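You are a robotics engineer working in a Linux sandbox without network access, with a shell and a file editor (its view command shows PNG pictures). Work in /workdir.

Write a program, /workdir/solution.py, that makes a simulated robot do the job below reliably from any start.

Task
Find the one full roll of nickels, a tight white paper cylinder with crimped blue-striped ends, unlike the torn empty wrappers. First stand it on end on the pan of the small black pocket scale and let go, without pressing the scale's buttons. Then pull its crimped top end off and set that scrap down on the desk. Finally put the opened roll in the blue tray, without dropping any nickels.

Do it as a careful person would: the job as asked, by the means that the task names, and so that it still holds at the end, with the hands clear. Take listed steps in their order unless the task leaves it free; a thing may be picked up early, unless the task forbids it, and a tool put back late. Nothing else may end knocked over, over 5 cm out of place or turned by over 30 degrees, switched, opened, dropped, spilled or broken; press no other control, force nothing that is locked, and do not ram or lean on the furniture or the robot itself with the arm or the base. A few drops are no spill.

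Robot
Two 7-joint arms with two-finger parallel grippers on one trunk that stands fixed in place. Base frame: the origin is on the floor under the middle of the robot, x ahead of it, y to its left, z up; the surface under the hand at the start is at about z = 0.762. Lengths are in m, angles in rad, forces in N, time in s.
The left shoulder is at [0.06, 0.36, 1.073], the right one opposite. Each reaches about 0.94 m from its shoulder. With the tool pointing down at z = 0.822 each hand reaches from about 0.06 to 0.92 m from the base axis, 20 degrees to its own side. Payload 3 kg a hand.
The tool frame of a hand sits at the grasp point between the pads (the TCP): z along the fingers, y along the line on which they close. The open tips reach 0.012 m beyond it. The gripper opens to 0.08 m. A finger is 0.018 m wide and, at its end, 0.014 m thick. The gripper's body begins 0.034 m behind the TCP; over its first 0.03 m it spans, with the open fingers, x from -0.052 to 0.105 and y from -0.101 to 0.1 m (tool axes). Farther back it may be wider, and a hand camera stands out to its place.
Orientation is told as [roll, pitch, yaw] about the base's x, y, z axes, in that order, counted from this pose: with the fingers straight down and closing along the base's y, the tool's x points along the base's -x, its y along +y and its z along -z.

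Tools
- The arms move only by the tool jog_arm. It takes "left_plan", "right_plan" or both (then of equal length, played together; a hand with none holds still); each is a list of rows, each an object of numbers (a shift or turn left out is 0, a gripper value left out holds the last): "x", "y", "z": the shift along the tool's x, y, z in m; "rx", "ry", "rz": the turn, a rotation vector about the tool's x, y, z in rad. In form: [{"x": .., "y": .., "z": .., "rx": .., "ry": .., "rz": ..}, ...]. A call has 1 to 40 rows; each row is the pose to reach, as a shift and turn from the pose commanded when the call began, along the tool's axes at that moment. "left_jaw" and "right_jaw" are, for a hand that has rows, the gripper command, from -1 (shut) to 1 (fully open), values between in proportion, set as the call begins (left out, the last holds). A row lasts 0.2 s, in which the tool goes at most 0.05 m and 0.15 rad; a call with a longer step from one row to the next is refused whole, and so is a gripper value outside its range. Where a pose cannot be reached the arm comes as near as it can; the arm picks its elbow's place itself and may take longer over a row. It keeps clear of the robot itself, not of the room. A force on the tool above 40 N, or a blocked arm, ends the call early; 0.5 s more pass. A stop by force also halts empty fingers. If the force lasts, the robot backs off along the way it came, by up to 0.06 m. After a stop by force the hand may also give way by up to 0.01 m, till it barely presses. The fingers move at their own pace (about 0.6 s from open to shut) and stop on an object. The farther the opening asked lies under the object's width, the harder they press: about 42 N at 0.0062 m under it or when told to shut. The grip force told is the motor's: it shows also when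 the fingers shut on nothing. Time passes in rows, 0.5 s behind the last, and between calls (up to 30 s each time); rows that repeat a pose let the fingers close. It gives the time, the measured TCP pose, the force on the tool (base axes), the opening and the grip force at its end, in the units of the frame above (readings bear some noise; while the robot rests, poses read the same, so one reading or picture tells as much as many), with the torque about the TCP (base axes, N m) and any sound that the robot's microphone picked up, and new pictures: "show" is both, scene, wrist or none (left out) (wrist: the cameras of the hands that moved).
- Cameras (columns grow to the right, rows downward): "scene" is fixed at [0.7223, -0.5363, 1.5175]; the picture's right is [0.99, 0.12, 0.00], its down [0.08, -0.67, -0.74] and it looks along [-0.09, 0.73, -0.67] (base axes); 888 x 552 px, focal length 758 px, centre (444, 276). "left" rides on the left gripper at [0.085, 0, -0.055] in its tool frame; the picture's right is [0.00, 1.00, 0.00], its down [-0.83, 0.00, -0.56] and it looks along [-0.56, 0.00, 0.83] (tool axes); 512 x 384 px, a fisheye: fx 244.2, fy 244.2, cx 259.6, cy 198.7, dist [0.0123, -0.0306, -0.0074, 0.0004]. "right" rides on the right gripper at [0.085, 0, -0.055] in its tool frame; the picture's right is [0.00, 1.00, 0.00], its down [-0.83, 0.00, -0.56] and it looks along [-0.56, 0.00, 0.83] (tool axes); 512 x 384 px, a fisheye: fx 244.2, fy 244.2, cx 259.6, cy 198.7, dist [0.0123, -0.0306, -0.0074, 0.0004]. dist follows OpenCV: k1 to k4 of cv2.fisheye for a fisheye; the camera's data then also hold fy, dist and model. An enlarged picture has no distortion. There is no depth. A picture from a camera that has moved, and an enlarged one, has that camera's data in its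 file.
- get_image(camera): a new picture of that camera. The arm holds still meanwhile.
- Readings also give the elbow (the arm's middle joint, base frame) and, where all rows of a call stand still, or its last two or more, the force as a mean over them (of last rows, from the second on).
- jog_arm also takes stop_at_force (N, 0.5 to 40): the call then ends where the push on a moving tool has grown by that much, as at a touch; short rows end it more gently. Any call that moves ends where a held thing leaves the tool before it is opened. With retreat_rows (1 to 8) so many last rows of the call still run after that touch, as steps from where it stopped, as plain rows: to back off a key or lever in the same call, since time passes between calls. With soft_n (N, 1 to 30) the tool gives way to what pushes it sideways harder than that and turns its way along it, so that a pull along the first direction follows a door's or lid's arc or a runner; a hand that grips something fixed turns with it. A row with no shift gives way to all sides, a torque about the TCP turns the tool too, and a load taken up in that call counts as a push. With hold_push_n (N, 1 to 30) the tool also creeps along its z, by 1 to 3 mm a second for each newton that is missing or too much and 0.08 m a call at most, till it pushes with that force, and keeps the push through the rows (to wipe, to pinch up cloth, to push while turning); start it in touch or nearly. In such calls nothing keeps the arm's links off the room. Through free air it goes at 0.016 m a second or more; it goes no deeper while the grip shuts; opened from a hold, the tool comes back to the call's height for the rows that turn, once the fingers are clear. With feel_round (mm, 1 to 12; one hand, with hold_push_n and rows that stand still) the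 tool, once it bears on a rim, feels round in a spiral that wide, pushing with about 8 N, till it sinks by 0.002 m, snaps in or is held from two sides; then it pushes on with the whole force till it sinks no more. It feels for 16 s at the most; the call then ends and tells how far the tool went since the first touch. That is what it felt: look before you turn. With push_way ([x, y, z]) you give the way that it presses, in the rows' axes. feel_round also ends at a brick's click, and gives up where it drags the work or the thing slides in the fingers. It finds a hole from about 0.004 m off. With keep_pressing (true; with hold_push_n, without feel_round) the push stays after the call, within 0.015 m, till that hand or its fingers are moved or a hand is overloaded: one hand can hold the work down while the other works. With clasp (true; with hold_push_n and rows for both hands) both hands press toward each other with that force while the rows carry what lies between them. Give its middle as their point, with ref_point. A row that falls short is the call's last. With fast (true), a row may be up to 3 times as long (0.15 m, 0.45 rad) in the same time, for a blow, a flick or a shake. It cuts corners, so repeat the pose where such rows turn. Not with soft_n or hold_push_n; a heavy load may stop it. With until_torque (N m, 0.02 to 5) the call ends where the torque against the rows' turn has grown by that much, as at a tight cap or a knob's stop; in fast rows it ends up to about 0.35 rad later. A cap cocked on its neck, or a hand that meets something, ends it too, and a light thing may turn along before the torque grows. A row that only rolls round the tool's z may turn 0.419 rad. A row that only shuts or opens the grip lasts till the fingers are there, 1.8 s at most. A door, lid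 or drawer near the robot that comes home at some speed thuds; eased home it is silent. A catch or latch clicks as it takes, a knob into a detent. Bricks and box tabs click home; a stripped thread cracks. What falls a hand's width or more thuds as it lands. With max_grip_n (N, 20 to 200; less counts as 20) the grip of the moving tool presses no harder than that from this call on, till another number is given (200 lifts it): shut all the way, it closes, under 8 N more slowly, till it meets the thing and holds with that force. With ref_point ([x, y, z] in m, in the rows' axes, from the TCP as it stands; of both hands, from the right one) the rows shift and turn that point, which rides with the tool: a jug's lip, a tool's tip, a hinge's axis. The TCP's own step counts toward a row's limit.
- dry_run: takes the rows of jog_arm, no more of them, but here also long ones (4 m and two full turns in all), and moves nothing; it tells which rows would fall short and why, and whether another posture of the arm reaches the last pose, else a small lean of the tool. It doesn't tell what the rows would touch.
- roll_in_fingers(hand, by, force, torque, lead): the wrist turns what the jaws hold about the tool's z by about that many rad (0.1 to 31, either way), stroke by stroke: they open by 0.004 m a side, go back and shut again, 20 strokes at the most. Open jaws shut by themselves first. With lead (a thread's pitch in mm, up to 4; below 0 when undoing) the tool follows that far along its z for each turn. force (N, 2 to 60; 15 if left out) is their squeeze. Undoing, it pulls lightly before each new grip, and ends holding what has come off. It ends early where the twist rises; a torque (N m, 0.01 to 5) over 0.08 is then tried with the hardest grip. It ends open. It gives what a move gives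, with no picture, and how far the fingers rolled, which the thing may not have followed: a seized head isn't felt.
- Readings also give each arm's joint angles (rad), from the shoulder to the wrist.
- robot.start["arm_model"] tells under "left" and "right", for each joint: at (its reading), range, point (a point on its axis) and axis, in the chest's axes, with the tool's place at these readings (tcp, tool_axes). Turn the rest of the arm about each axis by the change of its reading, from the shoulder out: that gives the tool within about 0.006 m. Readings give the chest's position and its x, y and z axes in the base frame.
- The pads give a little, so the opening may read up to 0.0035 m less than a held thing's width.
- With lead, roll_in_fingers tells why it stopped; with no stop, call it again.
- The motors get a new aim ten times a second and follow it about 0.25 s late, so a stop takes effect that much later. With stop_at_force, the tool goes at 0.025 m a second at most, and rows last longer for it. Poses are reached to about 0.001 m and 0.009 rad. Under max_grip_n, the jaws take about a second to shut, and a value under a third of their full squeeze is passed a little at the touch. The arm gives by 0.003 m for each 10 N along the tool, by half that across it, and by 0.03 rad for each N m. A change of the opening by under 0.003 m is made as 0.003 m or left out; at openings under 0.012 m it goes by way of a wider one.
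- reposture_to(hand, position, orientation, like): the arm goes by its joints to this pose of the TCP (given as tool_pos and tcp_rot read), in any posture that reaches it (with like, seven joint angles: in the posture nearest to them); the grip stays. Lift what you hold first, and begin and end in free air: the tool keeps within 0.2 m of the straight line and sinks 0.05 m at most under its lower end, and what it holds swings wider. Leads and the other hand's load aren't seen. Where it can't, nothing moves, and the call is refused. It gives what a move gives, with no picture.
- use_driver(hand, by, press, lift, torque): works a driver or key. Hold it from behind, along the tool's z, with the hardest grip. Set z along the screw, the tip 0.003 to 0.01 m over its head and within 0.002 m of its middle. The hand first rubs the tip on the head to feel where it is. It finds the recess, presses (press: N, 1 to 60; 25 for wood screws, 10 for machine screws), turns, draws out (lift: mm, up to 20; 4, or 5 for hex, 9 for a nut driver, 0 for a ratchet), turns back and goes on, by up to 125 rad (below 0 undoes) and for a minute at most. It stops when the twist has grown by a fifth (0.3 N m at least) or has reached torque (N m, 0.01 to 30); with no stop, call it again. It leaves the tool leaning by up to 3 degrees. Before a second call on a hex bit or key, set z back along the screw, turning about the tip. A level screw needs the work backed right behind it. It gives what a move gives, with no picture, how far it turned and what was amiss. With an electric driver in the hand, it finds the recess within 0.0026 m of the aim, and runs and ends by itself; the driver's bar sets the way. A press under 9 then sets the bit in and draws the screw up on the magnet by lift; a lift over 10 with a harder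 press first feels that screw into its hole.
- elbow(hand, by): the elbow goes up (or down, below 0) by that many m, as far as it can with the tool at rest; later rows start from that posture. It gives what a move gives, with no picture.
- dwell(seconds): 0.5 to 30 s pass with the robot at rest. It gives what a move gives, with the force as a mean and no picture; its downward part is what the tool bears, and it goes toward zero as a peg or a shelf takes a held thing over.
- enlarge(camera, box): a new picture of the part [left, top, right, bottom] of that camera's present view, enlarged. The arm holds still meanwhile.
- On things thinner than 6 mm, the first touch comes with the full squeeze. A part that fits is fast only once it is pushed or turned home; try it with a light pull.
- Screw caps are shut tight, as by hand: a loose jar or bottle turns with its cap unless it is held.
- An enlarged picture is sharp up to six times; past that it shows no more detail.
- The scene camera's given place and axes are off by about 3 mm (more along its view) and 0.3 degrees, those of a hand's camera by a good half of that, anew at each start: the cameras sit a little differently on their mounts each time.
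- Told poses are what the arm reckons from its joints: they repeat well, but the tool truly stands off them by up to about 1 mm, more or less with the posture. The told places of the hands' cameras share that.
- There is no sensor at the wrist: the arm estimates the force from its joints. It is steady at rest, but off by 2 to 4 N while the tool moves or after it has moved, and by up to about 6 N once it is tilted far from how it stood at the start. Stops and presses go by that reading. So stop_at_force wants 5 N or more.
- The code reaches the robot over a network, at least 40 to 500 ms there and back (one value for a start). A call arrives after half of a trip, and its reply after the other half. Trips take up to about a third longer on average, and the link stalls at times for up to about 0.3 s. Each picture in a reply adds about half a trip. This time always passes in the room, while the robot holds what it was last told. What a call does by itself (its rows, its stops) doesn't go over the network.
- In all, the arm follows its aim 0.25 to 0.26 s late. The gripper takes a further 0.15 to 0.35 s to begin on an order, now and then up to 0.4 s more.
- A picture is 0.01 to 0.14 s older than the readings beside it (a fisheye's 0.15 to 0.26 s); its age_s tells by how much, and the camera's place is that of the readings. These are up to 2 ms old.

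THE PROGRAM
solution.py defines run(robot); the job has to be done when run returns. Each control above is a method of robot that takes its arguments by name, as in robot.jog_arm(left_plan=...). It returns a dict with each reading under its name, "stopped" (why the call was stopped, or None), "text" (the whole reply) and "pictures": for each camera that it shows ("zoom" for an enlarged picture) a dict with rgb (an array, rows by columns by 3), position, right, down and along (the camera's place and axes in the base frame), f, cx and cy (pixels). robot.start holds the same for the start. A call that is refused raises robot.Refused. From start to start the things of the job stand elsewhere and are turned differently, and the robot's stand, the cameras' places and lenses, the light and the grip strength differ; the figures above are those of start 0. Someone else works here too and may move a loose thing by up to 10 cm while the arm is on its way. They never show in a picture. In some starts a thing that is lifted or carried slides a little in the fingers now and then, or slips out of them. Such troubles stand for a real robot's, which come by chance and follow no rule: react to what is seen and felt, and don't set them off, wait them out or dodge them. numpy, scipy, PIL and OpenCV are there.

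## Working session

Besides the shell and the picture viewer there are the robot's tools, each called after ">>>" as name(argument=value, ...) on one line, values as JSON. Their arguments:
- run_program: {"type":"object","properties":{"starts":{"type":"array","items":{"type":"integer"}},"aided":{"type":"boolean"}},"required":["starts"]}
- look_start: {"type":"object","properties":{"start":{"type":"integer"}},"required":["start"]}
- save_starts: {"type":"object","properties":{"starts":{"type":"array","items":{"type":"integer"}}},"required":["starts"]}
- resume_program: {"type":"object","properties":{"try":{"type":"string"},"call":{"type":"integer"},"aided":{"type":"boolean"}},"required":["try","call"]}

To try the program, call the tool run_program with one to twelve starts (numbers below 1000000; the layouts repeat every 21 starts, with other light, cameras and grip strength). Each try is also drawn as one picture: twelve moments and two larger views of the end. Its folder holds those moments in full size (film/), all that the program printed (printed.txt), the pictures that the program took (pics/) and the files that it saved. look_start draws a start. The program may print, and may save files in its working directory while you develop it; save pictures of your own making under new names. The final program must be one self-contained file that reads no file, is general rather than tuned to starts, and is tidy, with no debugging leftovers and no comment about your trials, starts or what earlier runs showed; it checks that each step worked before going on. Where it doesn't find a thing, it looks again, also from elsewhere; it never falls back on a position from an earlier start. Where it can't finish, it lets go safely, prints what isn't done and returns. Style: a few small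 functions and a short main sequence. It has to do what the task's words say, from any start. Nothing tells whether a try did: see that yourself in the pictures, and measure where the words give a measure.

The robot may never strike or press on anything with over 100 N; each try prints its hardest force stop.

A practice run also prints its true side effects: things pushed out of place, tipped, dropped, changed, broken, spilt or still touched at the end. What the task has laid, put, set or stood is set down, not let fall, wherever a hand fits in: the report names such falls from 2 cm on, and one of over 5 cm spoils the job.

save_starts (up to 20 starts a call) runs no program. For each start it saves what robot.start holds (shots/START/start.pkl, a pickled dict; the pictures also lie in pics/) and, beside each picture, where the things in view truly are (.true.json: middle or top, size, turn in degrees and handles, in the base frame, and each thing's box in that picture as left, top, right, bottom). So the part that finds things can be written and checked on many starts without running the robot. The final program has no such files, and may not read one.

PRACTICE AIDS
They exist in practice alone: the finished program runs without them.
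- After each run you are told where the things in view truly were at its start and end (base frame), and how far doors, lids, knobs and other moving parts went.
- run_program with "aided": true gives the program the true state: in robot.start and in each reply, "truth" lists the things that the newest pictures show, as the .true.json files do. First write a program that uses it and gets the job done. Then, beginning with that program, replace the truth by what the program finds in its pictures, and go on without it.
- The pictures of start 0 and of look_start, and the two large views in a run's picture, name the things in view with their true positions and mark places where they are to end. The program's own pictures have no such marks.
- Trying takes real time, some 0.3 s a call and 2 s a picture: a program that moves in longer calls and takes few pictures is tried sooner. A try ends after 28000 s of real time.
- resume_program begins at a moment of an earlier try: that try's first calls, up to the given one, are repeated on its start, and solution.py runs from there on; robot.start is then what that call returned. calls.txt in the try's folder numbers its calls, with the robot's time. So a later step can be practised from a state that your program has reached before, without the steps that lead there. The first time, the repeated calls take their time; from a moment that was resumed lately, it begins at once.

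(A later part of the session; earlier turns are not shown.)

>>> run_program(starts=[7,8,9,10,11,12,13,14], aided=true)

```text
start 7: the program ran to its end; ended at 95 s after 70 calls; force stops 0; side effects: none; picture: runs/010_start7/film.png
truly, at the start (base frame, m): nickel roll middle [0.873, -0.007, 0.803], turned -90.0 degrees; scale pan top [0.75, 0.22, 0.78], turned -90.0 degrees; coin tray middle [0.548, -0.01, 0.776], turned 44.0 degrees; nickel middle [0.651, -0.137, 0.763], turned -10.0 degrees; nickel middle [0.649, -0.113, 0.763], turned -5.0 degrees; nickel middle [0.648, -0.201, 0.763], turned -90.0 degrees; nickel middle [0.648, -0.086, 0.763], turned -12.0 degrees; nickel middle [0.646, -0.06, 0.763], turned -20.0 degrees; nickel middle [0.644, -0.036, 0.763], turned -15.0 degrees; nickel middle [0.65, -0.26, 0.763], turned -80.0 degrees; scale power button middle [0.678, 0.248, 0.775], slid to -0.0 (shut 0.0, open 0.002); scale tare button middle [0.678, 0.192, 0.775], slid to -0.0 (shut 0.0, open 0.002); nickel middle [0.65, -0.327, 0.763], turned -100.0 degrees; small loupe lens middle [0.713, -0.278, 0.771], turned to -0.0 degrees (shut 0.0, open -170.0); large loupe lens middle [0.734, -0.237, 0.771], turned to -145.0 degrees (shut 0.0, open -170.0); folding loupe middle [0.72, -0.269, 0.771], turned -90.0 degrees
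truly, at the end (base frame, m): nickel roll middle [0.548, -0.01, 0.807], turned -25.0 degrees; scale pan top [0.75, 0.22, 0.78], turned -90.0 degrees; coin tray middle [0.548, -0.01, 0.776], turned 44.0 degrees; nickel middle [0.646, -0.06, 0.763], turned -20.0 degrees; nickel middle [0.644, -0.036, 0.763], turned -15.0 degrees; nickel middle [0.648, -0.086, 0.763], turned -12.0 degrees; nickel middle [0.649, -0.113, 0.763], turned -5.0 degrees; nickel middle [0.651, -0.137, 0.763], turned -10.0 degrees; nickel middle [0.648, -0.201, 0.763], turned -90.0 degrees; crimped wrapper end middle [0.501, 0.253, 0.767], turned -25.0 degrees; nickel middle [0.65, -0.26, 0.763], turned -80.0 degrees; scale power button middle [0.678, 0.248, 0.775], slid to -0.0 (shut 0.0, open 0.002); large loupe lens middle [0.734, -0.237, 0.771], turned to -145.0 degrees (shut 0.0, open -170.0); scale tare button middle [0.678, 0.192, 0.775], slid to -0.0 (shut 0.0, open 0.002); folding loupe middle [0.72, -0.269, 0.771], turned -90.0 degrees; nickel middle [0.65, -0.327, 0.763], turned -100.0 degrees
truly, parts that move: scale power button slides from 0 (shut) to 2 (open) mm: -0 at the start, -0 to -0 on the way, -0 at the end; scale tare button slides from 0 (shut) to 2 (open) mm: -0 at the start, -0 to -0 on the way, -0 at the end; small loupe lens turns from 0 (shut) to -170 (open) degrees: -0 at the start, -0 to -0 on the way, -0 at the end; large loupe lens turns from 0 (shut) to -170 (open) degrees: -145 at the start, -145 to -145 on the way, -145 at the end; scale pan slides from 0 (shut) to 3 (open) mm: 0 at the start, 0 to 3 on the way, 0 at the end; microscope power button slides from 0 (shut) to 2 (open) mm: -0 at the start, -0 to -0 on the way, -0 at the end; focus ring turns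 from 0 (shut) to 180 (open) degrees: 0 at the start, 0 to 0 on the way, 0 at the end; coin case lid turns from 0 (shut) to 105 (open) degrees: -0 at the start, -0 to -0 on the way, -0 at the end

start 8: the program ran to its end; ended at 81 s after 70 calls; force stops 0; side effects: none; picture: runs/010_start8/film.png
truly, at the start (base frame, m): nickel roll middle [0.873, -0.007, 0.803], turned -90.0 degrees; scale pan top [0.75, 0.22, 0.78], turned -90.0 degrees; coin tray middle [0.561, -0.055, 0.776], turned -91.0 degrees; focus ring middle [0.788, 0.39, 0.896], turned to 0.0 degrees (shut 0.0, open 180.0); coin microscope middle [0.8, 0.39, 0.896], turned -90.0 degrees; scale power button middle [0.678, 0.248, 0.775], slid to -0.0 (shut 0.0, open 0.002); scale tare button middle [0.678, 0.192, 0.775], slid to -0.0 (shut 0.0, open 0.002); microscope power button middle [0.742, 0.335, 0.777], slid to -0.0 (shut 0.0, open 0.002); nickel middle [0.648, -0.201, 0.763], turned -90.0 degrees; nickel middle [0.65, -0.26, 0.763], turned -80.0 degrees; scale pan middle [0.75, 0.22, 0.779], slid to 0.0 (shut 0.0, open 0.003); nickel middle [0.651, -0.137, 0.763], turned -10.0 degrees; pocket scale middle [0.73, 0.22, 0.767], turned -90.0 degrees; nickel middle [0.649, -0.113, 0.763], turned -5.0 degrees; nickel middle [0.648, -0.086, 0.763], turned -12.0 degrees; nickel middle [0.65, -0.327, 0.763], turned -100.0 degrees
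truly, at the end (base frame, m): nickel roll middle [0.56, -0.055, 0.806], turned -26.0 degrees; scale pan top [0.75, 0.22, 0.78], turned -90.0 degrees; coin tray middle [0.561, -0.055, 0.776], turned -91.0 degrees; nickel middle [0.649, -0.113, 0.763], turned -5.0 degrees; nickel middle [0.648, -0.086, 0.763], turned -12.0 degrees; nickel middle [0.646, -0.06, 0.763], turned -20.0 degrees; nickel middle [0.651, -0.137, 0.763], turned -10.0 degrees; nickel middle [0.644, -0.036, 0.763], turned -15.0 degrees; nickel middle [0.648, -0.201, 0.763], turned -90.0 degrees; nickel middle [0.65, -0.26, 0.763], turned -80.0 degrees; crimped wrapper end middle [0.5, 0.252, 0.767], turned -27.0 degrees; large loupe lens middle [0.734, -0.237, 0.771], turned to -145.0 degrees (shut 0.0, open -170.0); folding loupe middle [0.72, -0.269, 0.771], turned -90.0 degrees; small loupe lens middle [0.713, -0.278, 0.771], turned to -0.0 degrees (shut 0.0, open -170.0); nickel middle [0.65, -0.327, 0.763], turned -100.0 degrees; scale power button middle [0.678, 0.248, 0.775], slid to -0.0 (shut 0.0, open 0.002)
truly, parts that move: focus ring turns from 0 (shut) to 180 (open) degrees: 0 at the start, 0 to 0 on the way, 0 at the end; scale power button slides from 0 (shut) to 2 (open) mm: -0 at the start, -0 to -0 on the way, -0 at the end; scale tare button slides from 0 (shut) to 2 (open) mm: -0 at the start, -0 to -0 on the way, -0 at the end; microscope power button slides from 0 (shut) to 2 (open) mm: -0 at the start, -0 to -0 on the way, -0 at the end; scale pan slides from 0 (shut) to 3 (open) mm: 0 at the start, 0 to 3 on the way, 0 at the end; small loupe lens turns from 0 (shut) to -170 (open) degrees: -0 at the start, -0 to -0 on the way, -0 at the end; large loupe lens turns from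 0 (shut) to -170 (open) degrees: -145 at the start, -145 to -145 on the way, -145 at the end

start 9: the program ran to its end; ended at 79 s after 70 calls; force stops 0; side effects: none; picture: runs/010_start9/film.png
truly, at the start (base frame, m): nickel roll middle [0.873, -0.056, 0.803], turned -90.0 degrees; scale pan top [0.75, 0.17, 0.78], turned -90.0 degrees; coin tray middle [0.553, -0.051, 0.776], turned -17.0 degrees; focus ring middle [0.788, 0.34, 0.896], turned to 0.0 degrees (shut 0.0, open 180.0); nickel middle [0.648, -0.251, 0.763], turned -90.0 degrees; nickel middle [0.651, -0.187, 0.763], turned -10.0 degrees; nickel middle [0.649, -0.162, 0.763], turned -5.0 degrees; scale power button middle [0.678, 0.198, 0.775], slid to -0.0 (shut 0.0, open 0.002); nickel middle [0.648, -0.136, 0.763], turned -12.0 degrees; nickel middle [0.651, -0.31, 0.763], turned -80.0 degrees; nickel middle [0.646, -0.11, 0.763], turned -20.0 degrees; coin microscope middle [0.8, 0.34, 0.896], turned -90.0 degrees; nickel middle [0.644, -0.086, 0.763], turned -15.0 degrees; scale tare button middle [0.678, 0.142, 0.775], slid to -0.0 (shut 0.0, open 0.002); microscope power button middle [0.742, 0.285, 0.777], slid to -0.0 (shut 0.0, open 0.002); nickel middle [0.65, -0.377, 0.763], turned -100.0 degrees
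truly, at the end (base frame, m): nickel roll middle [0.553, -0.051, 0.807], turned -20.0 degrees; scale pan top [0.75, 0.17, 0.78], turned -90.0 degrees; coin tray middle [0.553, -0.051, 0.776], turned -17.0 degrees; nickel middle [0.644, -0.086, 0.763], turned -15.0 degrees; nickel middle [0.646, -0.11, 0.763], turned -20.0 degrees; nickel middle [0.648, -0.136, 0.763], turned -12.0 degrees; nickel middle [0.649, -0.162, 0.763], turned -5.0 degrees; nickel middle [0.651, -0.187, 0.763], turned -10.0 degrees; nickel middle [0.648, -0.251, 0.763], turned -90.0 degrees; crimped wrapper end middle [0.5, 0.202, 0.767], turned -20.0 degrees; nickel middle [0.651, -0.31, 0.763], turned -80.0 degrees; scale power button middle [0.678, 0.198, 0.775], slid to -0.0 (shut 0.0, open 0.002); large loupe lens middle [0.734, -0.287, 0.771], turned to -145.0 degrees (shut 0.0, open -170.0); scale tare button middle [0.678, 0.142, 0.775], slid to -0.0 (shut 0.0, open 0.002); folding loupe middle [0.72, -0.319, 0.771], turned -90.0 degrees; focus ring middle [0.788, 0.34, 0.896], turned to 0.0 degrees (shut 0.0, open 180.0)
truly, parts that move: focus ring turns from 0 (shut) to 180 (open) degrees: 0 at the start, 0 to 0 on the way, 0 at the end; scale power button slides from 0 (shut) to 2 (open) mm: -0 at the start, -0 to -0 on the way, -0 at the end; scale tare button slides from 0 (shut) to 2 (open) mm: -0 at the start, -0 to -0 on the way, -0 at the end; microscope power button slides from 0 (shut) to 2 (open) mm: -0 at the start, -0 to -0 on the way, -0 at the end; large loupe lens turns from 0 (shut) to -170 (open) degrees: -145 at the start, -145 to -145 on the way, -145 at the end; scale pan slides from 0 (shut) to 3 (open) mm: 0 at the start, 0 to 3.1 on the way, 0 at the end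; coin case lid turns from 0 (shut) to 105 (open) degrees: -0 at the start, -0 to -0 on the way, -0 at the end; small loupe lens turns from 0 (shut) to -170 (open) degrees: -0 at the start, -0 to -0 on the way, -0 at the end

start 10: the program ran to its end; ended at 107 s after 70 calls; force stops 0; side effects: none; picture: runs/010_start10/film.png
truly, at the start (base frame, m): nickel roll middle [0.873, -0.057, 0.803], turned -90.0 degrees; scale pan top [0.75, 0.17, 0.78], turned -90.0 degrees; coin tray middle [0.529, -0.037, 0.776], turned -91.0 degrees; focus ring middle [0.788, 0.34, 0.896], turned to 0.0 degrees (shut 0.0, open 180.0); scale power button middle [0.678, 0.198, 0.775], slid to -0.0 (shut 0.0, open 0.002); scale tare button middle [0.678, 0.142, 0.775], slid to -0.0 (shut 0.0, open 0.002); nickel middle [0.65, -0.31, 0.763], turned -80.0 degrees; nickel middle [0.648, -0.251, 0.763], turned -90.0 degrees; coin microscope middle [0.8, 0.34, 0.896], turned -90.0 degrees; microscope power button middle [0.742, 0.285, 0.777], slid to -0.0 (shut 0.0, open 0.002); small loupe lens middle [0.713, -0.328, 0.771], turned to -0.0 degrees (shut 0.0, open -170.0); nickel middle [0.65, -0.377, 0.763], turned -100.0 degrees; scale pan middle [0.75, 0.17, 0.779], slid to 0.0 (shut 0.0, open 0.003); pocket scale middle [0.73, 0.17, 0.767], turned -90.0 degrees; folding loupe middle [0.72, -0.319, 0.771], turned -90.0 degrees; large loupe lens middle [0.734, -0.287, 0.771], turned to -145.0 degrees (shut 0.0, open -170.0)
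truly, at the end (base frame, m): nickel roll middle [0.529, -0.036, 0.806], turned -21.0 degrees; scale pan top [0.75, 0.17, 0.78], turned -90.0 degrees; coin tray middle [0.529, -0.037, 0.776], turned -91.0 degrees; nickel middle [0.644, -0.086, 0.763], turned -15.0 degrees; nickel middle [0.646, -0.11, 0.763], turned -20.0 degrees; nickel middle [0.648, -0.136, 0.763], turned -12.0 degrees; nickel middle [0.649, -0.163, 0.763], turned -5.0 degrees; nickel middle [0.651, -0.187, 0.763], turned -10.0 degrees; crimped wrapper end middle [0.5, 0.202, 0.767], turned -22.0 degrees; nickel middle [0.648, -0.251, 0.763], turned -90.0 degrees; scale power button middle [0.678, 0.198, 0.775], slid to -0.0 (shut 0.0, open 0.002); scale tare button middle [0.678, 0.142, 0.775], slid to -0.0 (shut 0.0, open 0.002); focus ring middle [0.788, 0.34, 0.896], turned to 0.0 degrees (shut 0.0, open 180.0); coin case lid middle [0.569, 0.485, 0.785], turned to -0.0 degrees (shut 0.0, open 105.0); nickel middle [0.602, 0.469, 0.773], turned -70.0 degrees; microscope power button middle [0.742, 0.285, 0.777], slid to -0.0 (shut 0.0, open 0.002)
truly, parts that move: focus ring turns from 0 (shut) to 180 (open) degrees: 0 at the start, 0 to 0 on the way, 0 at the end; scale power button slides from 0 (shut) to 2 (open) mm: -0 at the start, -0 to -0 on the way, -0 at the end; scale tare button slides from 0 (shut) to 2 (open) mm: -0 at the start, -0 to -0 on the way, -0 at the end; microscope power button slides from 0 (shut) to 2 (open) mm: -0 at the start, -0 to -0 on the way, -0 at the end; small loupe lens turns from 0 (shut) to -170 (open) degrees: -0 at the start, -0 to -0 on the way, -0 at the end; scale pan slides from 0 (shut) to 3 (open) mm: 0 at the start, 0 to 3 on the way, 0 at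 the end; large loupe lens turns from 0 (shut) to -170 (open) degrees: -145 at the start, -145 to -145 on the way, -145 at the end; coin case lid turns from 0 (shut) to 105 (open) degrees: -0 at the start, -0 to -0 on the way, -0 at the end

start 11: the program ran to its end; ended at 77 s after 70 calls; force stops 0; side effects: none; picture: runs/010_start11/film.png
truly, at the start (base frame, m): nickel roll middle [0.873, -0.057, 0.803], turned -90.0 degrees; scale pan top [0.75, 0.17, 0.78], turned -90.0 degrees; coin tray middle [0.551, -0.02, 0.776], turned -93.0 degrees; nickel middle [0.648, -0.251, 0.763], turned -90.0 degrees; nickel middle [0.65, -0.31, 0.763], turned -80.0 degrees; nickel middle [0.65, -0.377, 0.763], turned -100.0 degrees; nickel middle [0.651, -0.187, 0.763], turned -10.0 degrees; small loupe lens middle [0.713, -0.328, 0.771], turned to -0.0 degrees (shut 0.0, open -170.0); folding loupe middle [0.72, -0.319, 0.771], turned -90.0 degrees; nickel middle [0.649, -0.4, 0.763], turned -75.0 degrees; nickel middle [0.649, -0.163, 0.763], turned -5.0 degrees; large loupe lens middle [0.734, -0.287, 0.771], turned to -145.0 degrees (shut 0.0, open -170.0); nickel middle [0.649, -0.423, 0.763], turned -85.0 degrees; nickel middle [0.648, -0.136, 0.763], turned -12.0 degrees; nickel middle [0.646, -0.11, 0.763], turned -20.0 degrees; nickel middle [0.644, -0.086, 0.763], turned -15.0 degrees
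truly, at the end (base frame, m): nickel roll middle [0.551, -0.02, 0.807], turned -22.0 degrees; scale pan top [0.75, 0.17, 0.78], turned -90.0 degrees; coin tray middle [0.551, -0.02, 0.776], turned -93.0 degrees; nickel middle [0.644, -0.086, 0.763], turned -15.0 degrees; nickel middle [0.646, -0.11, 0.763], turned -20.0 degrees; nickel middle [0.648, -0.136, 0.763], turned -12.0 degrees; nickel middle [0.649, -0.163, 0.763], turned -5.0 degrees; nickel middle [0.651, -0.187, 0.763], turned -10.0 degrees; crimped wrapper end middle [0.501, 0.203, 0.767], turned -22.0 degrees; nickel middle [0.648, -0.251, 0.763], turned -90.0 degrees; scale tare button middle [0.678, 0.142, 0.775], slid to -0.0 (shut 0.0, open 0.002); scale power button middle [0.678, 0.198, 0.775], slid to -0.0 (shut 0.0, open 0.002); nickel middle [0.65, -0.31, 0.763], turned -80.0 degrees; focus ring middle [0.788, 0.34, 0.896], turned to 0.0 degrees (shut 0.0, open 180.0); coin case lid middle [0.569, 0.485, 0.785], turned to -0.0 degrees (shut 0.0, open 105.0); pocket scale middle [0.73, 0.17, 0.767], turned -90.0 degrees
truly, parts that move: small loupe lens turns from 0 (shut) to -170 (open) degrees: -0 at the start, -0 to -0 on the way, -0 at the end; large loupe lens turns from 0 (shut) to -170 (open) degrees: -145 at the start, -145 to -145 on the way, -145 at the end; scale tare button slides from 0 (shut) to 2 (open) mm: -0 at the start, -0 to -0 on the way, -0 at the end; scale power button slides from 0 (shut) to 2 (open) mm: -0 at the start, -0 to -0 on the way, -0 at the end; scale pan slides from 0 (shut) to 3 (open) mm: 0 at the start, 0 to 2.8 on the way, 0 at the end; focus ring turns from 0 (shut) to 180 (open) degrees: 0 at the start, 0 to 0 on the way, 0 at the end; coin case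 lid turns from 0 (shut) to 105 (open) degrees: -0 at the start, -0 to -0 on the way, -0 at the end; microscope power button slides from 0 (shut) to 2 (open) mm: -0 at the start, -0 to -0 on the way, -0 at the end

start 12: the program ran to its end; ended at 94 s after 70 calls; force stops 0; side effects: none; picture: runs/010_start12/film.png
truly, at the start (base frame, m): nickel roll middle [0.873, -0.057, 0.803], turned -90.0 degrees; scale pan top [0.75, 0.17, 0.78], turned -90.0 degrees; coin tray middle [0.548, -0.111, 0.776], turned 49.0 degrees; focus ring middle [0.788, 0.34, 0.896], turned to 0.0 degrees (shut 0.0, open 180.0); scale power button middle [0.678, 0.198, 0.775], slid to -0.0 (shut 0.0, open 0.002); scale tare button middle [0.678, 0.142, 0.775], slid to -0.0 (shut 0.0, open 0.002); coin microscope middle [0.8, 0.34, 0.896], turned -90.0 degrees; pocket scale middle [0.73, 0.17, 0.767], turned -90.0 degrees; scale pan middle [0.75, 0.17, 0.779], slid to 0.0 (shut 0.0, open 0.003); microscope power button middle [0.742, 0.285, 0.777], slid to -0.0 (shut 0.0, open 0.002); nickel middle [0.651, -0.187, 0.763], turned -10.0 degrees; nickel middle [0.648, -0.251, 0.763], turned -90.0 degrees; nickel middle [0.649, -0.163, 0.763], turned -5.0 degrees; nickel middle [0.648, -0.136, 0.763], turned -12.0 degrees; nickel middle [0.646, -0.11, 0.763], turned -20.0 degrees; nickel middle [0.65, -0.31, 0.763], turned -80.0 degrees
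truly, at the end (base frame, m): nickel roll middle [0.548, -0.111, 0.807], turned -22.0 degrees; scale pan top [0.75, 0.17, 0.78], turned -90.0 degrees; coin tray middle [0.548, -0.111, 0.776], turned 49.0 degrees; nickel middle [0.649, -0.163, 0.763], turned -5.0 degrees; nickel middle [0.648, -0.136, 0.763], turned -12.0 degrees; nickel middle [0.651, -0.187, 0.763], turned -10.0 degrees; nickel middle [0.646, -0.11, 0.763], turned -20.0 degrees; nickel middle [0.644, -0.086, 0.763], turned -15.0 degrees; nickel middle [0.648, -0.251, 0.763], turned -90.0 degrees; nickel middle [0.65, -0.31, 0.763], turned -80.0 degrees; crimped wrapper end middle [0.5, 0.202, 0.767], turned -22.0 degrees; scale power button middle [0.678, 0.198, 0.775], slid to -0.0 (shut 0.0, open 0.002); scale tare button middle [0.678, 0.142, 0.775], slid to -0.0 (shut 0.0, open 0.002); focus ring middle [0.788, 0.34, 0.896], turned to 0.0 degrees (shut 0.0, open 180.0); coin case lid middle [0.569, 0.485, 0.785], turned to -0.0 degrees (shut 0.0, open 105.0); microscope power button middle [0.742, 0.285, 0.777], slid to -0.0 (shut 0.0, open 0.002)
truly, parts that move: focus ring turns from 0 (shut) to 180 (open) degrees: 0 at the start, 0 to 0 on the way, 0 at the end; scale power button slides from 0 (shut) to 2 (open) mm: -0 at the start, -0 to -0 on the way, -0 at the end; scale tare button slides from 0 (shut) to 2 (open) mm: -0 at the start, -0 to -0 on the way, -0 at the end; scale pan slides from 0 (shut) to 3 (open) mm: 0 at the start, 0 to 3 on the way, 0 at the end; microscope power button slides from 0 (shut) to 2 (open) mm: -0 at the start, -0 to -0 on the way, -0 at the end; large loupe lens turns from 0 (shut) to -170 (open) degrees: -145 at the start, -145 to -145 on the way,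 -145 at the end; small loupe lens turns from 0 (shut) to -170 (open) degrees: -0 at the start, -0 to -0 on the way, -0 at the end; coin case lid turns from 0 (shut) to 105 (open) degrees: -0 at the start, -0 to -0 on the way, -0 at the end

start 13: the program ran to its end; ended at 110 s after 70 calls; force stops 0; side effects: none; picture: runs/010_start13/film.png
truly, at the start (base frame, m): nickel roll middle [0.873, -0.007, 0.803], turned -90.0 degrees; scale pan top [0.75, 0.22, 0.78], turned -90.0 degrees; coin tray middle [0.556, 0.014, 0.776], turned -172.0 degrees; nickel middle [0.651, -0.137, 0.763], turned -10.0 degrees; nickel middle [0.648, -0.201, 0.763], turned -90.0 degrees; nickel middle [0.649, -0.113, 0.763], turned -5.0 degrees; nickel middle [0.648, -0.086, 0.763], turned -12.0 degrees; nickel middle [0.646, -0.06, 0.763], turned -20.0 degrees; nickel middle [0.65, -0.26, 0.763], turned -80.0 degrees; nickel middle [0.644, -0.036, 0.763], turned -15.0 degrees; nickel middle [0.65, -0.327, 0.763], turned -100.0 degrees; small loupe lens middle [0.713, -0.278, 0.771], turned to -0.0 degrees (shut 0.0, open -170.0); folding loupe middle [0.72, -0.269, 0.771], turned -90.0 degrees; large loupe lens middle [0.734, -0.237, 0.771], turned to -145.0 degrees (shut 0.0, open -170.0); nickel middle [0.649, -0.35, 0.763], turned -75.0 degrees; nickel middle [0.649, -0.373, 0.763], turned -85.0 degrees
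truly, at the end (base frame, m): nickel roll middle [0.555, 0.014, 0.807], turned -26.0 degrees; scale pan top [0.75, 0.22, 0.78], turned -90.0 degrees; coin tray middle [0.556, 0.014, 0.776], turned -172.0 degrees; nickel middle [0.644, -0.036, 0.763], turned -15.0 degrees; nickel middle [0.646, -0.06, 0.763], turned -20.0 degrees; nickel middle [0.648, -0.086, 0.763], turned -12.0 degrees; nickel middle [0.649, -0.113, 0.763], turned -5.0 degrees; nickel middle [0.651, -0.137, 0.763], turned -10.0 degrees; crimped wrapper end middle [0.5, 0.253, 0.767], turned -25.0 degrees; nickel middle [0.648, -0.201, 0.763], turned -90.0 degrees; nickel middle [0.65, -0.26, 0.763], turned -80.0 degrees; scale power button middle [0.678, 0.248, 0.775], slid to -0.0 (shut 0.0, open 0.002); scale tare button middle [0.678, 0.192, 0.775], slid to -0.0 (shut 0.0, open 0.002); large loupe lens middle [0.734, -0.237, 0.771], turned to -145.0 degrees (shut 0.0, open -170.0); folding loupe middle [0.72, -0.269, 0.771], turned -90.0 degrees; small loupe lens middle [0.713, -0.278, 0.771], turned to -0.0 degrees (shut 0.0, open -170.0)
truly, parts that move: small loupe lens turns from 0 (shut) to -170 (open) degrees: -0 at the start, -0 to -0 on the way, -0 at the end; large loupe lens turns from 0 (shut) to -170 (open) degrees: -145 at the start, -145 to -145 on the way, -145 at the end; scale tare button slides from 0 (shut) to 2 (open) mm: -0 at the start, -0 to -0 on the way, -0 at the end; scale power button slides from 0 (shut) to 2 (open) mm: -0 at the start, -0 to -0 on the way, -0 at the end; scale pan slides from 0 (shut) to 3 (open) mm: 0 at the start, 0 to 3 on the way, 0 at the end; microscope power button slides from 0 (shut) to 2 (open) mm: -0 at the start, -0 to -0 on the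 way, -0 at the end; focus ring turns from 0 (shut) to 180 (open) degrees: 0 at the start, 0 to 0 on the way, 0 at the end; coin case lid turns from 0 (shut) to 105 (open) degrees: -0 at the start, -0 to -0 on the way, -0 at the end

start 14: the program ran to its end; ended at 83 s after 70 calls; force stops 0; side effects: none; picture: runs/010_start14/film.png
truly, at the start (base frame, m): nickel roll middle [0.873, -0.057, 0.803], turned -90.0 degrees; scale pan top [0.75, 0.17, 0.78], turned -90.0 degrees; coin tray middle [0.548, -0.049, 0.776], turned -16.0 degrees; focus ring middle [0.788, 0.34, 0.896], turned to 0.0 degrees (shut 0.0, open 180.0); coin microscope middle [0.8, 0.34, 0.896], turned -90.0 degrees; scale power button middle [0.678, 0.198, 0.775], slid to -0.0 (shut 0.0, open 0.002); microscope power button middle [0.742, 0.285, 0.777], slid to -0.0 (shut 0.0, open 0.002); scale tare button middle [0.678, 0.142, 0.775], slid to -0.0 (shut 0.0, open 0.002); nickel middle [0.648, -0.251, 0.763], turned -90.0 degrees; scale pan middle [0.75, 0.17, 0.779], slid to 0.0 (shut 0.0, open 0.003); nickel middle [0.651, -0.187, 0.763], turned -10.0 degrees; pocket scale middle [0.73, 0.17, 0.767], turned -90.0 degrees; nickel middle [0.65, -0.31, 0.763], turned -80.0 degrees; nickel middle [0.649, -0.163, 0.763], turned -5.0 degrees; nickel middle [0.648, -0.136, 0.763], turned -12.0 degrees; nickel middle [0.646, -0.11, 0.763], turned -20.0 degrees
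truly, at the end (base frame, m): nickel roll middle [0.548, -0.049, 0.807], turned -25.0 degrees; scale pan top [0.75, 0.17, 0.78], turned -90.0 degrees; coin tray middle [0.548, -0.049, 0.776], turned -16.0 degrees; nickel middle [0.644, -0.086, 0.763], turned -15.0 degrees; nickel middle [0.646, -0.11, 0.763], turned -20.0 degrees; nickel middle [0.648, -0.136, 0.763], turned -12.0 degrees; nickel middle [0.649, -0.163, 0.763], turned -5.0 degrees; nickel middle [0.651, -0.187, 0.763], turned -10.0 degrees; nickel middle [0.648, -0.251, 0.763], turned -90.0 degrees; crimped wrapper end middle [0.5, 0.202, 0.767], turned -23.0 degrees; nickel middle [0.65, -0.31, 0.763], turned -80.0 degrees; scale power button middle [0.678, 0.198, 0.775], slid to -0.0 (shut 0.0, open 0.002); large loupe lens middle [0.734, -0.287, 0.771], turned to -145.0 degrees (shut 0.0, open -170.0); scale tare button middle [0.678, 0.142, 0.775], slid to -0.0 (shut 0.0, open 0.002); focus ring middle [0.788, 0.34, 0.896], turned to 0.0 degrees (shut 0.0, open 180.0); folding loupe middle [0.72, -0.319, 0.771], turned -90.0 degrees
truly, parts that move: focus ring turns from 0 (shut) to 180 (open) degrees: 0 at the start, 0 to 0 on the way, 0 at the end; scale power button slides from 0 (shut) to 2 (open) mm: -0 at the start, -0 to -0 on the way, -0 at the end; microscope power button slides from 0 (shut) to 2 (open) mm: -0 at the start, -0 to -0 on the way, -0 at the end; scale tare button slides from 0 (shut) to 2 (open) mm: -0 at the start, -0 to -0 on the way, -0 at the end; scale pan slides from 0 (shut) to 3 (open) mm: 0 at the start, 0 to 3.1 on the way, 0 at the end; large loupe lens turns from 0 (shut) to -170 (open) degrees: -145 at the start, -145 to -145 on the way, -145 at the end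; small loupe lens turns from 0 (shut) to -170 (open) degrees: -0 at the start, -0 to -0 on the way, -0 at the end; coin case lid turns from 0 (shut) to 105 (open) degrees: -0 at the start, -0 to -0 on the way, -0 at the end
```

```bash
cd /workdir && ls && ls dev runs && cat dev/lib0.py && cat dev/aided.py
```

```text
dev
pics
runs
shots
solution.py
start0
dev:
aided.py
grid.py
k2.py
kin.py
lib0.py
m.png
m2.png
mont.py
shots
summ.py
track.py

runs:
003_start0
004_start0
005_start1
006_start1
007_start1
008_start1
009_start0
009_start2
009_start3
009_start4
009_start5
009_start6
010_start10
010_start11
010_start12
010_start13
010_start14
010_start7
010_start8
010_start9
import numpy as np, cv2, pickle
from scipy.spatial.transform import Rotation as Rot
np.set_printoptions(precision=4,suppress=True,linewidth=200)
R0=np.diag([-1.,1.,-1.])
def pose_of(r,h):
    return np.array(r[h+'_tool_pos'],float), Rot.from_euler('xyz',r[h+'_tcp_rot']).as_matrix()@R0
def rpy(R): return Rot.from_matrix(R@R0).as_euler('xyz').tolist()
def frame(z,x):
    z=np.array(z,float);z/=np.linalg.norm(z);x=np.array(x,float);x-=z*(x@z);x/=np.linalg.norm(x)
    return np.c_[x,np.cross(z,x),z]
def row(p0,Ra,p,R):
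    d=Ra.T@(p-p0);w=Rot.from_matrix(Ra.T@R).as_rotvec()
    return dict(zip(('x','y','z','rx','ry','rz'),map(float,[*d,*w])))
def rows(p0,Ra,p,R,step=0.04,turn=0.12):
    w=Rot.from_matrix(Ra.T@R).as_rotvec()
    n=int(max(1,np.ceil(np.linalg.norm(p-p0)/step),np.ceil(np.linalg.norm(w)/turn)))
    return [row(p0,Ra,p0+(p-p0)*k/n,Ra@Rot.from_rotvec(w*k/n).as_matrix()) for k in range(1,n+1)]
def project(c,P):
    v=np.asarray(P,float)-c['position']
    x,y,z=v@c['right'],v@c['down'],v@c['along']
    if c.get('model')=='fisheye':
        r=np.hypot(x,y);t=np.arctan2(r,z);k=c['dist']
        s=t*(1+k[0]*t**2+k[1]*t**4+k[2]*t**6+k[3]*t**8)/np.maximum(r,1e-9)
        return np.stack([c['cx']+c['f']*x*s,c['cy']+c['fy']*y*s],-1)
    return np.stack([c['cx']+c['f']*x/z,c['cy']+c['f']*y/z],-1)
class B:
    def __init__(s,robot):
        s.r=robot;s.last=robot.start;s.cmd={h:pose_of(robot.start,h) for h in('left','right')}
    def go(s,h,p,R=None,jaw=None,step=0.04,turn=0.12,hold=0,**k):
        p0,Ra=s.cmd[h];R=Ra if R is None else R;p=np.array(p,float)
        rs=rows(p0,Ra,p,R,step,turn);rs+=[rs[-1]]*hold
        if jaw is not None:k[h+'_jaw']=jaw
        s.last=s.r.jog_arm(**{h+'_plan':rs},**k)
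        s.cmd[h]=(p,R)
        pm,Rm=pose_of(s.last,h)
        if s.last['stopped'] or np.linalg.norm(pm-p)>0.006: s.cmd[h]=(pm,Rm)
        print(h,'go',p,'err',pm-p,Rot.from_matrix(R.T@Rm).as_rotvec(),s.last['stopped'],'F',s.last[h+'_wrist_force'],'gap',s.last[h+'_finger_gap'],s.last[h+'_grip_force'],'q',s.last[h+'_joint angles'])
        return s.last
    def zoom(s,cam,pic,P,half):
        u,v=project(pic,P);H,W=pic['rgb'].shape[:2]
        box=[int(max(0,u-half*4/3)),int(max(0,v-half)),int(min(W,u+half*4/3)),int(min(H,v+half))]
        r=s.r.enlarge(camera=cam,box=box);print(box,r['text'][-400:],{k:(v if k!='rgb' else v.shape) for k,v in r['pictures']['zoom'].items()});return r
def side(az,g):
    az,g=np.radians([az,g]);z=[np.cos(az)*np.cos(g),np.sin(az)*np.cos(g),-np.sin(g)]
    return frame(z,[0,0,-1])
def fwd(az): return np.array([np.cos(np.radians(az)),np.sin(np.radians(az)),0])
UP=np.array([0,0,1.])
def tr(r,*names):
    out={}
    for t in r.get('truth',[]):
        if t['name'] in ('nickel roll','crimped wrapper end','coin tray','scale pan') or (t['name']=='nickel' and abs(t['centre'][0]-0.648)>0.006):
            print('   T',t['name'],t.get('centre') or t.get('top'),'tilt',t.get('tilt'),t.get('foot_top_z'),t.get('now',''))
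            out[t['name']]=t
    return out
DESK=0.762
LOG=[]
def log(b,tag,r):
    for cam,p in r['pictures'].items():
        q=dict(p);q['rgb']=cv2.imencode('.png',p['rgb'])[1]
        LOG.append(dict(tag=tag,cam=cam,pic=q,truth=r.get('truth'),left=pose_of(b.last,'left'),right=pose_of(b.last,'right')))
    T={t['name']:t for t in r.get('truth',[])}
    b.T.update(T)
    print(tag,[(n[:6],T[n].get('centre') or T[n].get('top'),T[n].get('tilt')) for n in('nickel roll','crimped wrapper end','coin tray','scale pan') if n in T],[l for l in r['text'].split('\n') if l.startswith('heard')])
def go(b,h,p,R=None,jaw=None,step=0.035,turn=0.1,hold=0,**k):
    p0,Ra=b.cmd[h];R=Ra if R is None else R;p=np.array(p,float)
    rs=rows(p0,Ra,p,R,step,turn);rs+=[rs[-1]]*hold
    if jaw is not None:k[h+'_jaw']=jaw
    b.last=b.r.jog_arm(**{h+'_plan':rs},**k)
    b.cmd[h]=(p,R);pm,Rm=pose_of(b.last,h)
    if b.last['stopped'] or np.linalg.norm(pm-p)>0.006:
        b.cmd[h]=(pm,Rm);print('  !!',h,p,pm-p,b.last['stopped'])
    hd=[l for l in b.last['text'].split('\n') if l.startswith('heard')]
    if hd:print('  ',hd)
    if b.last[h+'_grip_force']>5: print('   gap',h,b.last[h+'_finger_gap'],b.last[h+'_grip_force'],b.last['time'])
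    return b.last
def look(b,tag,cam):
    r=b.r.get_image(camera=cam);log(b,tag,r);b.pic[cam]=r['pictures'][cam]
def zoom(b,tag,cam,P,rad):
    c=dict(b.pic[cam])
    if cam!='scene':
        p,R=pose_of(b.last,cam);c.update(position=p+R@[0.085,0,-0.055],right=R[:,1],down=R@[-0.827,0,-0.562],along=R@[-0.562,0,0.827])
    u,v=project(c,P);half=c['f']*np.arctan(rad/np.linalg.norm(P-c['position']));H,W=c['rgb'].shape[:2]
    box=[int(max(0,u-half)),int(max(0,v-half)),int(min(W,u+half)),int(min(H,v+half))]
    if box[2]-box[0]<10 or box[3]-box[1]<10:return
    r=b.r.enlarge(camera=cam,box=box);log(b,tag+':'+cam,r)
def roll(b):return np.array(b.T['nickel roll']['centre'])
def pan(b):
    t=b.T['scale pan'];return np.r_[(t.get('top') or t['centre'])[:2],0.779]
def azi(p):return np.degrees(np.arctan2(p[1]+0.36,p[0]-0.06))
def take(b,tag,g,hgt,z0):
    for back in (0.13,0.06):
        c=roll(b);az=azi(c);R=side(az,g);G=np.r_[c[:2],z0+hgt]-0.005*fwd(az)
        go(b,'right',G-back*R[:,2],R,jaw=0.5)
        zoom(b,tag+'_pre%d'%(back*100),'right',c,0.06)
    c=roll(b);G=np.r_[c[:2],z0+hgt]-0.005*fwd(az)
    go(b,'right',G,R,step=0.015)
    zoom(b,tag+'_around','right',c,0.055)
    go(b,'right',G,R,jaw=-1,hold=5)
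    go(b,'right',G+0.04*UP,R,step=0.015)
    zoom(b,tag+'_lifted','right',roll(b)+0.04*UP,0.055)
def place(b,tag,P,R):
    p,Ra=b.cmd['right'];off=Ra.T@(roll(b)-p)
    G=P+0.0395*UP-R@off
    go(b,'right',G+0.04*UP,R,step=0.015,turn=0.06)
    zoom(b,tag+'_above','right',P+0.08*UP,0.055)
    return G
def lower(b,tag,P,R):
    p,Ra=b.cmd['right'];off=Ra.T@(roll(b)-p)
    G=P+0.0395*UP-R@off
    go(b,'right',G+0.005*UP,R,step=0.008)
    go(b,'right',G-0.008*UP,R,step=0.001,stop_at_force=5)
    p=b.cmd['right'][0]
    go(b,'right',p,R,jaw=0.4,hold=5)
    go(b,'right',p-0.06*R[:,2],R,step=0.012)
    zoom(b,tag+'_stands','right',P+0.04*UP,0.06)
def job(robot,b):
    log(b,'start',robot.start)
    go(b,'right',[0.55,-0.2,1.03],R0);go(b,'left',[0.55,0.17,1.03],R0)
    for c in('scene','left','right'):look(b,'survey',c)
    zoom(b,'far','right',roll(b),0.08);zoom(b,'far','left',roll(b),0.08);zoom(b,'far','scene',roll(b),0.08)
    zoom(b,'scale','left',pan(b),0.12)
    go(b,'left',[0.45,0.33,1.03],R0)
    take(b,'mat',50,0.053,DESK)
    P=pan(b);R=side(azi(P),50)
    place(b,'pan',P,R);look(b,'pan_above','right');look(b,'pan_above','left');lower(b,'pan',pan(b),R)
    take(b,'pan',43,0.044,0.778)
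    M=np.array([0.55,0.0,0.83]);R=side(90,43)
    go(b,'right',M+0.044*UP-0.005*fwd(90),R,step=0.02,turn=0.08)
    zoom(b,'meet','right',M+0.04*UP,0.055)
    L=side(-90,43);cap=lambda:np.array(b.T['crimped wrapper end']['centre'])
    go(b,'left',M+0.11*UP+0.07*fwd(90),L,jaw=0.2);zoom(b,'meet','left',M+0.04*UP,0.06)
    gl=cap()+0.0095*UP+0.004*fwd(90)
    go(b,'left',gl+0.03*fwd(90),L,step=0.015);zoom(b,'meet2','left',M+0.04*UP,0.055)
    go(b,'left',gl,L,step=0.005,stop_at_force=8)
    go(b,'left',gl,L,jaw=-1,hold=5);print(b.last['left_wrist_force'],b.last['right_wrist_force'])
    go(b,'left',gl+0.024*UP,L,step=0.001,stop_at_force=22)
    go(b,'left',gl+0.024*UP+0.04*fwd(90),L,step=0.01);zoom(b,'pulled','left',M+0.07*UP,0.06)
    zoom(b,'pulled','right',M+0.04*UP,0.055)
    L=side(-90,60);s=np.array([0.50,pan(b)[1]+0.03,DESK])
    go(b,'left',s+0.10*UP,L,step=0.025);look(b,'scrap_above','left')
    go(b,'left',s+0.025*UP,L,step=0.02)
    go(b,'left',s+0.012*UP,L,step=0.001,stop_at_force=5)
    p=b.cmd['left'][0]
    go(b,'left',p,L,jaw=0.2,hold=5)
    go(b,'left',p-0.06*L[:,2],L,step=0.015);zoom(b,'scrap','left',s,0.04)
    go(b,'left',[0.50,0.25,1.03],R0);look(b,'tray','left');look(b,'tray','scene');look(b,'tray','right')
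    t=lambda:np.r_[b.T['coin tray']['centre'][:2],0.767]
    place(b,'tray',t(),R);look(b,'tray_above','right');lower(b,'tray',t(),R)
    go(b,'right',b.cmd['right'][0]+0.1*UP);zoom(b,'end','scene',roll(b),0.07)
def run(robot):
    import sys;sys.stdout=open('out.txt','w',buffering=1)
    b=B(robot);b.T={};b.pic=dict(robot.start['pictures'])
    try:job(robot,b)
    finally:pickle.dump(LOG,open('log.pkl','wb'))
```

```bash
cd /workdir && cat dev/track.py && python3 dev/track.py runs/010_start* 2>&1 | tail -60; cat dev/mont.py; cat dev/grid.py
```

```text
import sys,pickle,numpy as np
np.set_printoptions(precision=1,suppress=True,linewidth=220)
for d in sys.argv[1:]:
    L=pickle.load(open(d+'/log.pkl','rb'));last={};out=[]
    prev=None
    for e in L:
        T={t['name']:t for t in e['truth'] or []}
        for n in('coin tray','scale pan'):
            if n in T:
                c=np.array(T[n].get('centre') or T[n]['top'])[:2]
                if n in last and np.linalg.norm(c-last[n])>0.004:out.append(f"{e['tag']} MOVED {n} {1000*(c-last[n])} yaw {T[n].get('yaw')}")
                last[n]=c
        t=e['tag'].split(':')[0]
        if 'nickel roll' in T:
            r=T['nickel roll'];c=np.array(r['centre']);p,R=e['right']
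            held=t in('mat_lifted','pan_above','pan_lifted','meet','meet2','pulled','scrap_above','scrap','tray','tray_above')
            v=R.T@(c-p) if held else c
            if prev and prev[0]==held and (np.linalg.norm(v-prev[1])>0.0022 or abs(r['tilt']-prev[2])>2):out.append(f"{t} {'SLID' if held else 'MOVED'} {1000*(v-prev[1])} tilt {prev[2]}->{r['tilt']} at {np.round(c*1000)}")
            if t.endswith('lifted') and (np.linalg.norm(v)>0.02):out.append(f'{t} off {v*1000}')
            prev=(held,v,r['tilt'])
    print(d,out)
runs/010_start10 []
runs/010_start11 []
runs/010_start12 []
runs/010_start13 []
runs/010_start14 []
runs/010_start7 []
runs/010_start8 []
runs/010_start9 []
import sys,cv2,numpy as np
out=sys.argv[1];cols=int(sys.argv[2]);sc=float(sys.argv[3]);fs=sys.argv[4:]
ims=[]
for f in fs:
    im=cv2.imread(f); im=cv2.resize(im,None,fx=sc,fy=sc,interpolation=cv2.INTER_AREA if sc<1 else cv2.INTER_CUBIC)
    cv2.putText(im,'/'.join(f.split('/')[-3:]).replace('pics/',''),(3,14),0,0.45,(0,255,255),1)
    ims.append(im)
h=max(i.shape[0] for i in ims);w=max(i.shape[1] for i in ims)
rows=(len(ims)+cols-1)//cols
M=np.zeros((rows*h,cols*w,3),np.uint8)
for k,i in enumerate(ims):
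    M[k//cols*h:k//cols*h+i.shape[0],k%cols*w:k%cols*w+i.shape[1]]=i
cv2.imwrite(out,M)
import sys; sys.path.insert(0,'dev')
from lib0 import *
import json,glob
def load(f):
    c={k:(np.array(v) if isinstance(v,list) else v) for k,v in json.load(open(f.replace('.png','.json'))).items()}
    c['rgb']=cv2.imread(f)[...,::-1].copy();return c
if __name__=='__main__':
    R='runs/004_start0/';fs=sorted(glob.glob(R+'pics/*zoom.png'));out=[]
    for f,n,ax,st in zip(fs,['side','side','front','front'],[0,0,1,1],[0.02,0.01,0.02,0.01]):
        p,Rm=pickle.load(open(R+n+'.pkl','rb'));c=load(f);im=c['rgb'][...,::-1].copy()
        for a in np.arange(-0.12,0.121,st):
            u=project(c,[p+Rm[:,ax]*a+Rm[:,2]*z for z in(-0.2,0.02)]).astype(int);cv2.line(im,tuple(u[0]),tuple(u[1]),(0,255,0) if abs(a)>1e-6 else (0,255,255),1)
            cv2.putText(im,'%d'%round(a*1000),tuple(u[1]),0,0.4,(0,255,255))
        for z in np.arange(-0.2,0.021,st):
            u=project(c,[p+Rm[:,ax]*a+Rm[:,2]*z for a in(-0.12,0.12)]).astype(int);cv2.line(im,tuple(u[0]),tuple(u[1]),(0,255,0) if abs(z)>1e-6 else (0,255,255),1)
            cv2.putText(im,'%d'%round(z*1000),(5,int(u[:,1].mean())),0,0.4,(0,255,255))
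        out.append(cv2.addWeighted(im,0.5,c['rgb'][...,::-1].copy(),0.5,0))
    cv2.imwrite('dev/m.png',np.vstack([np.hstack(out[:2]),np.hstack(out[2:])]))
```

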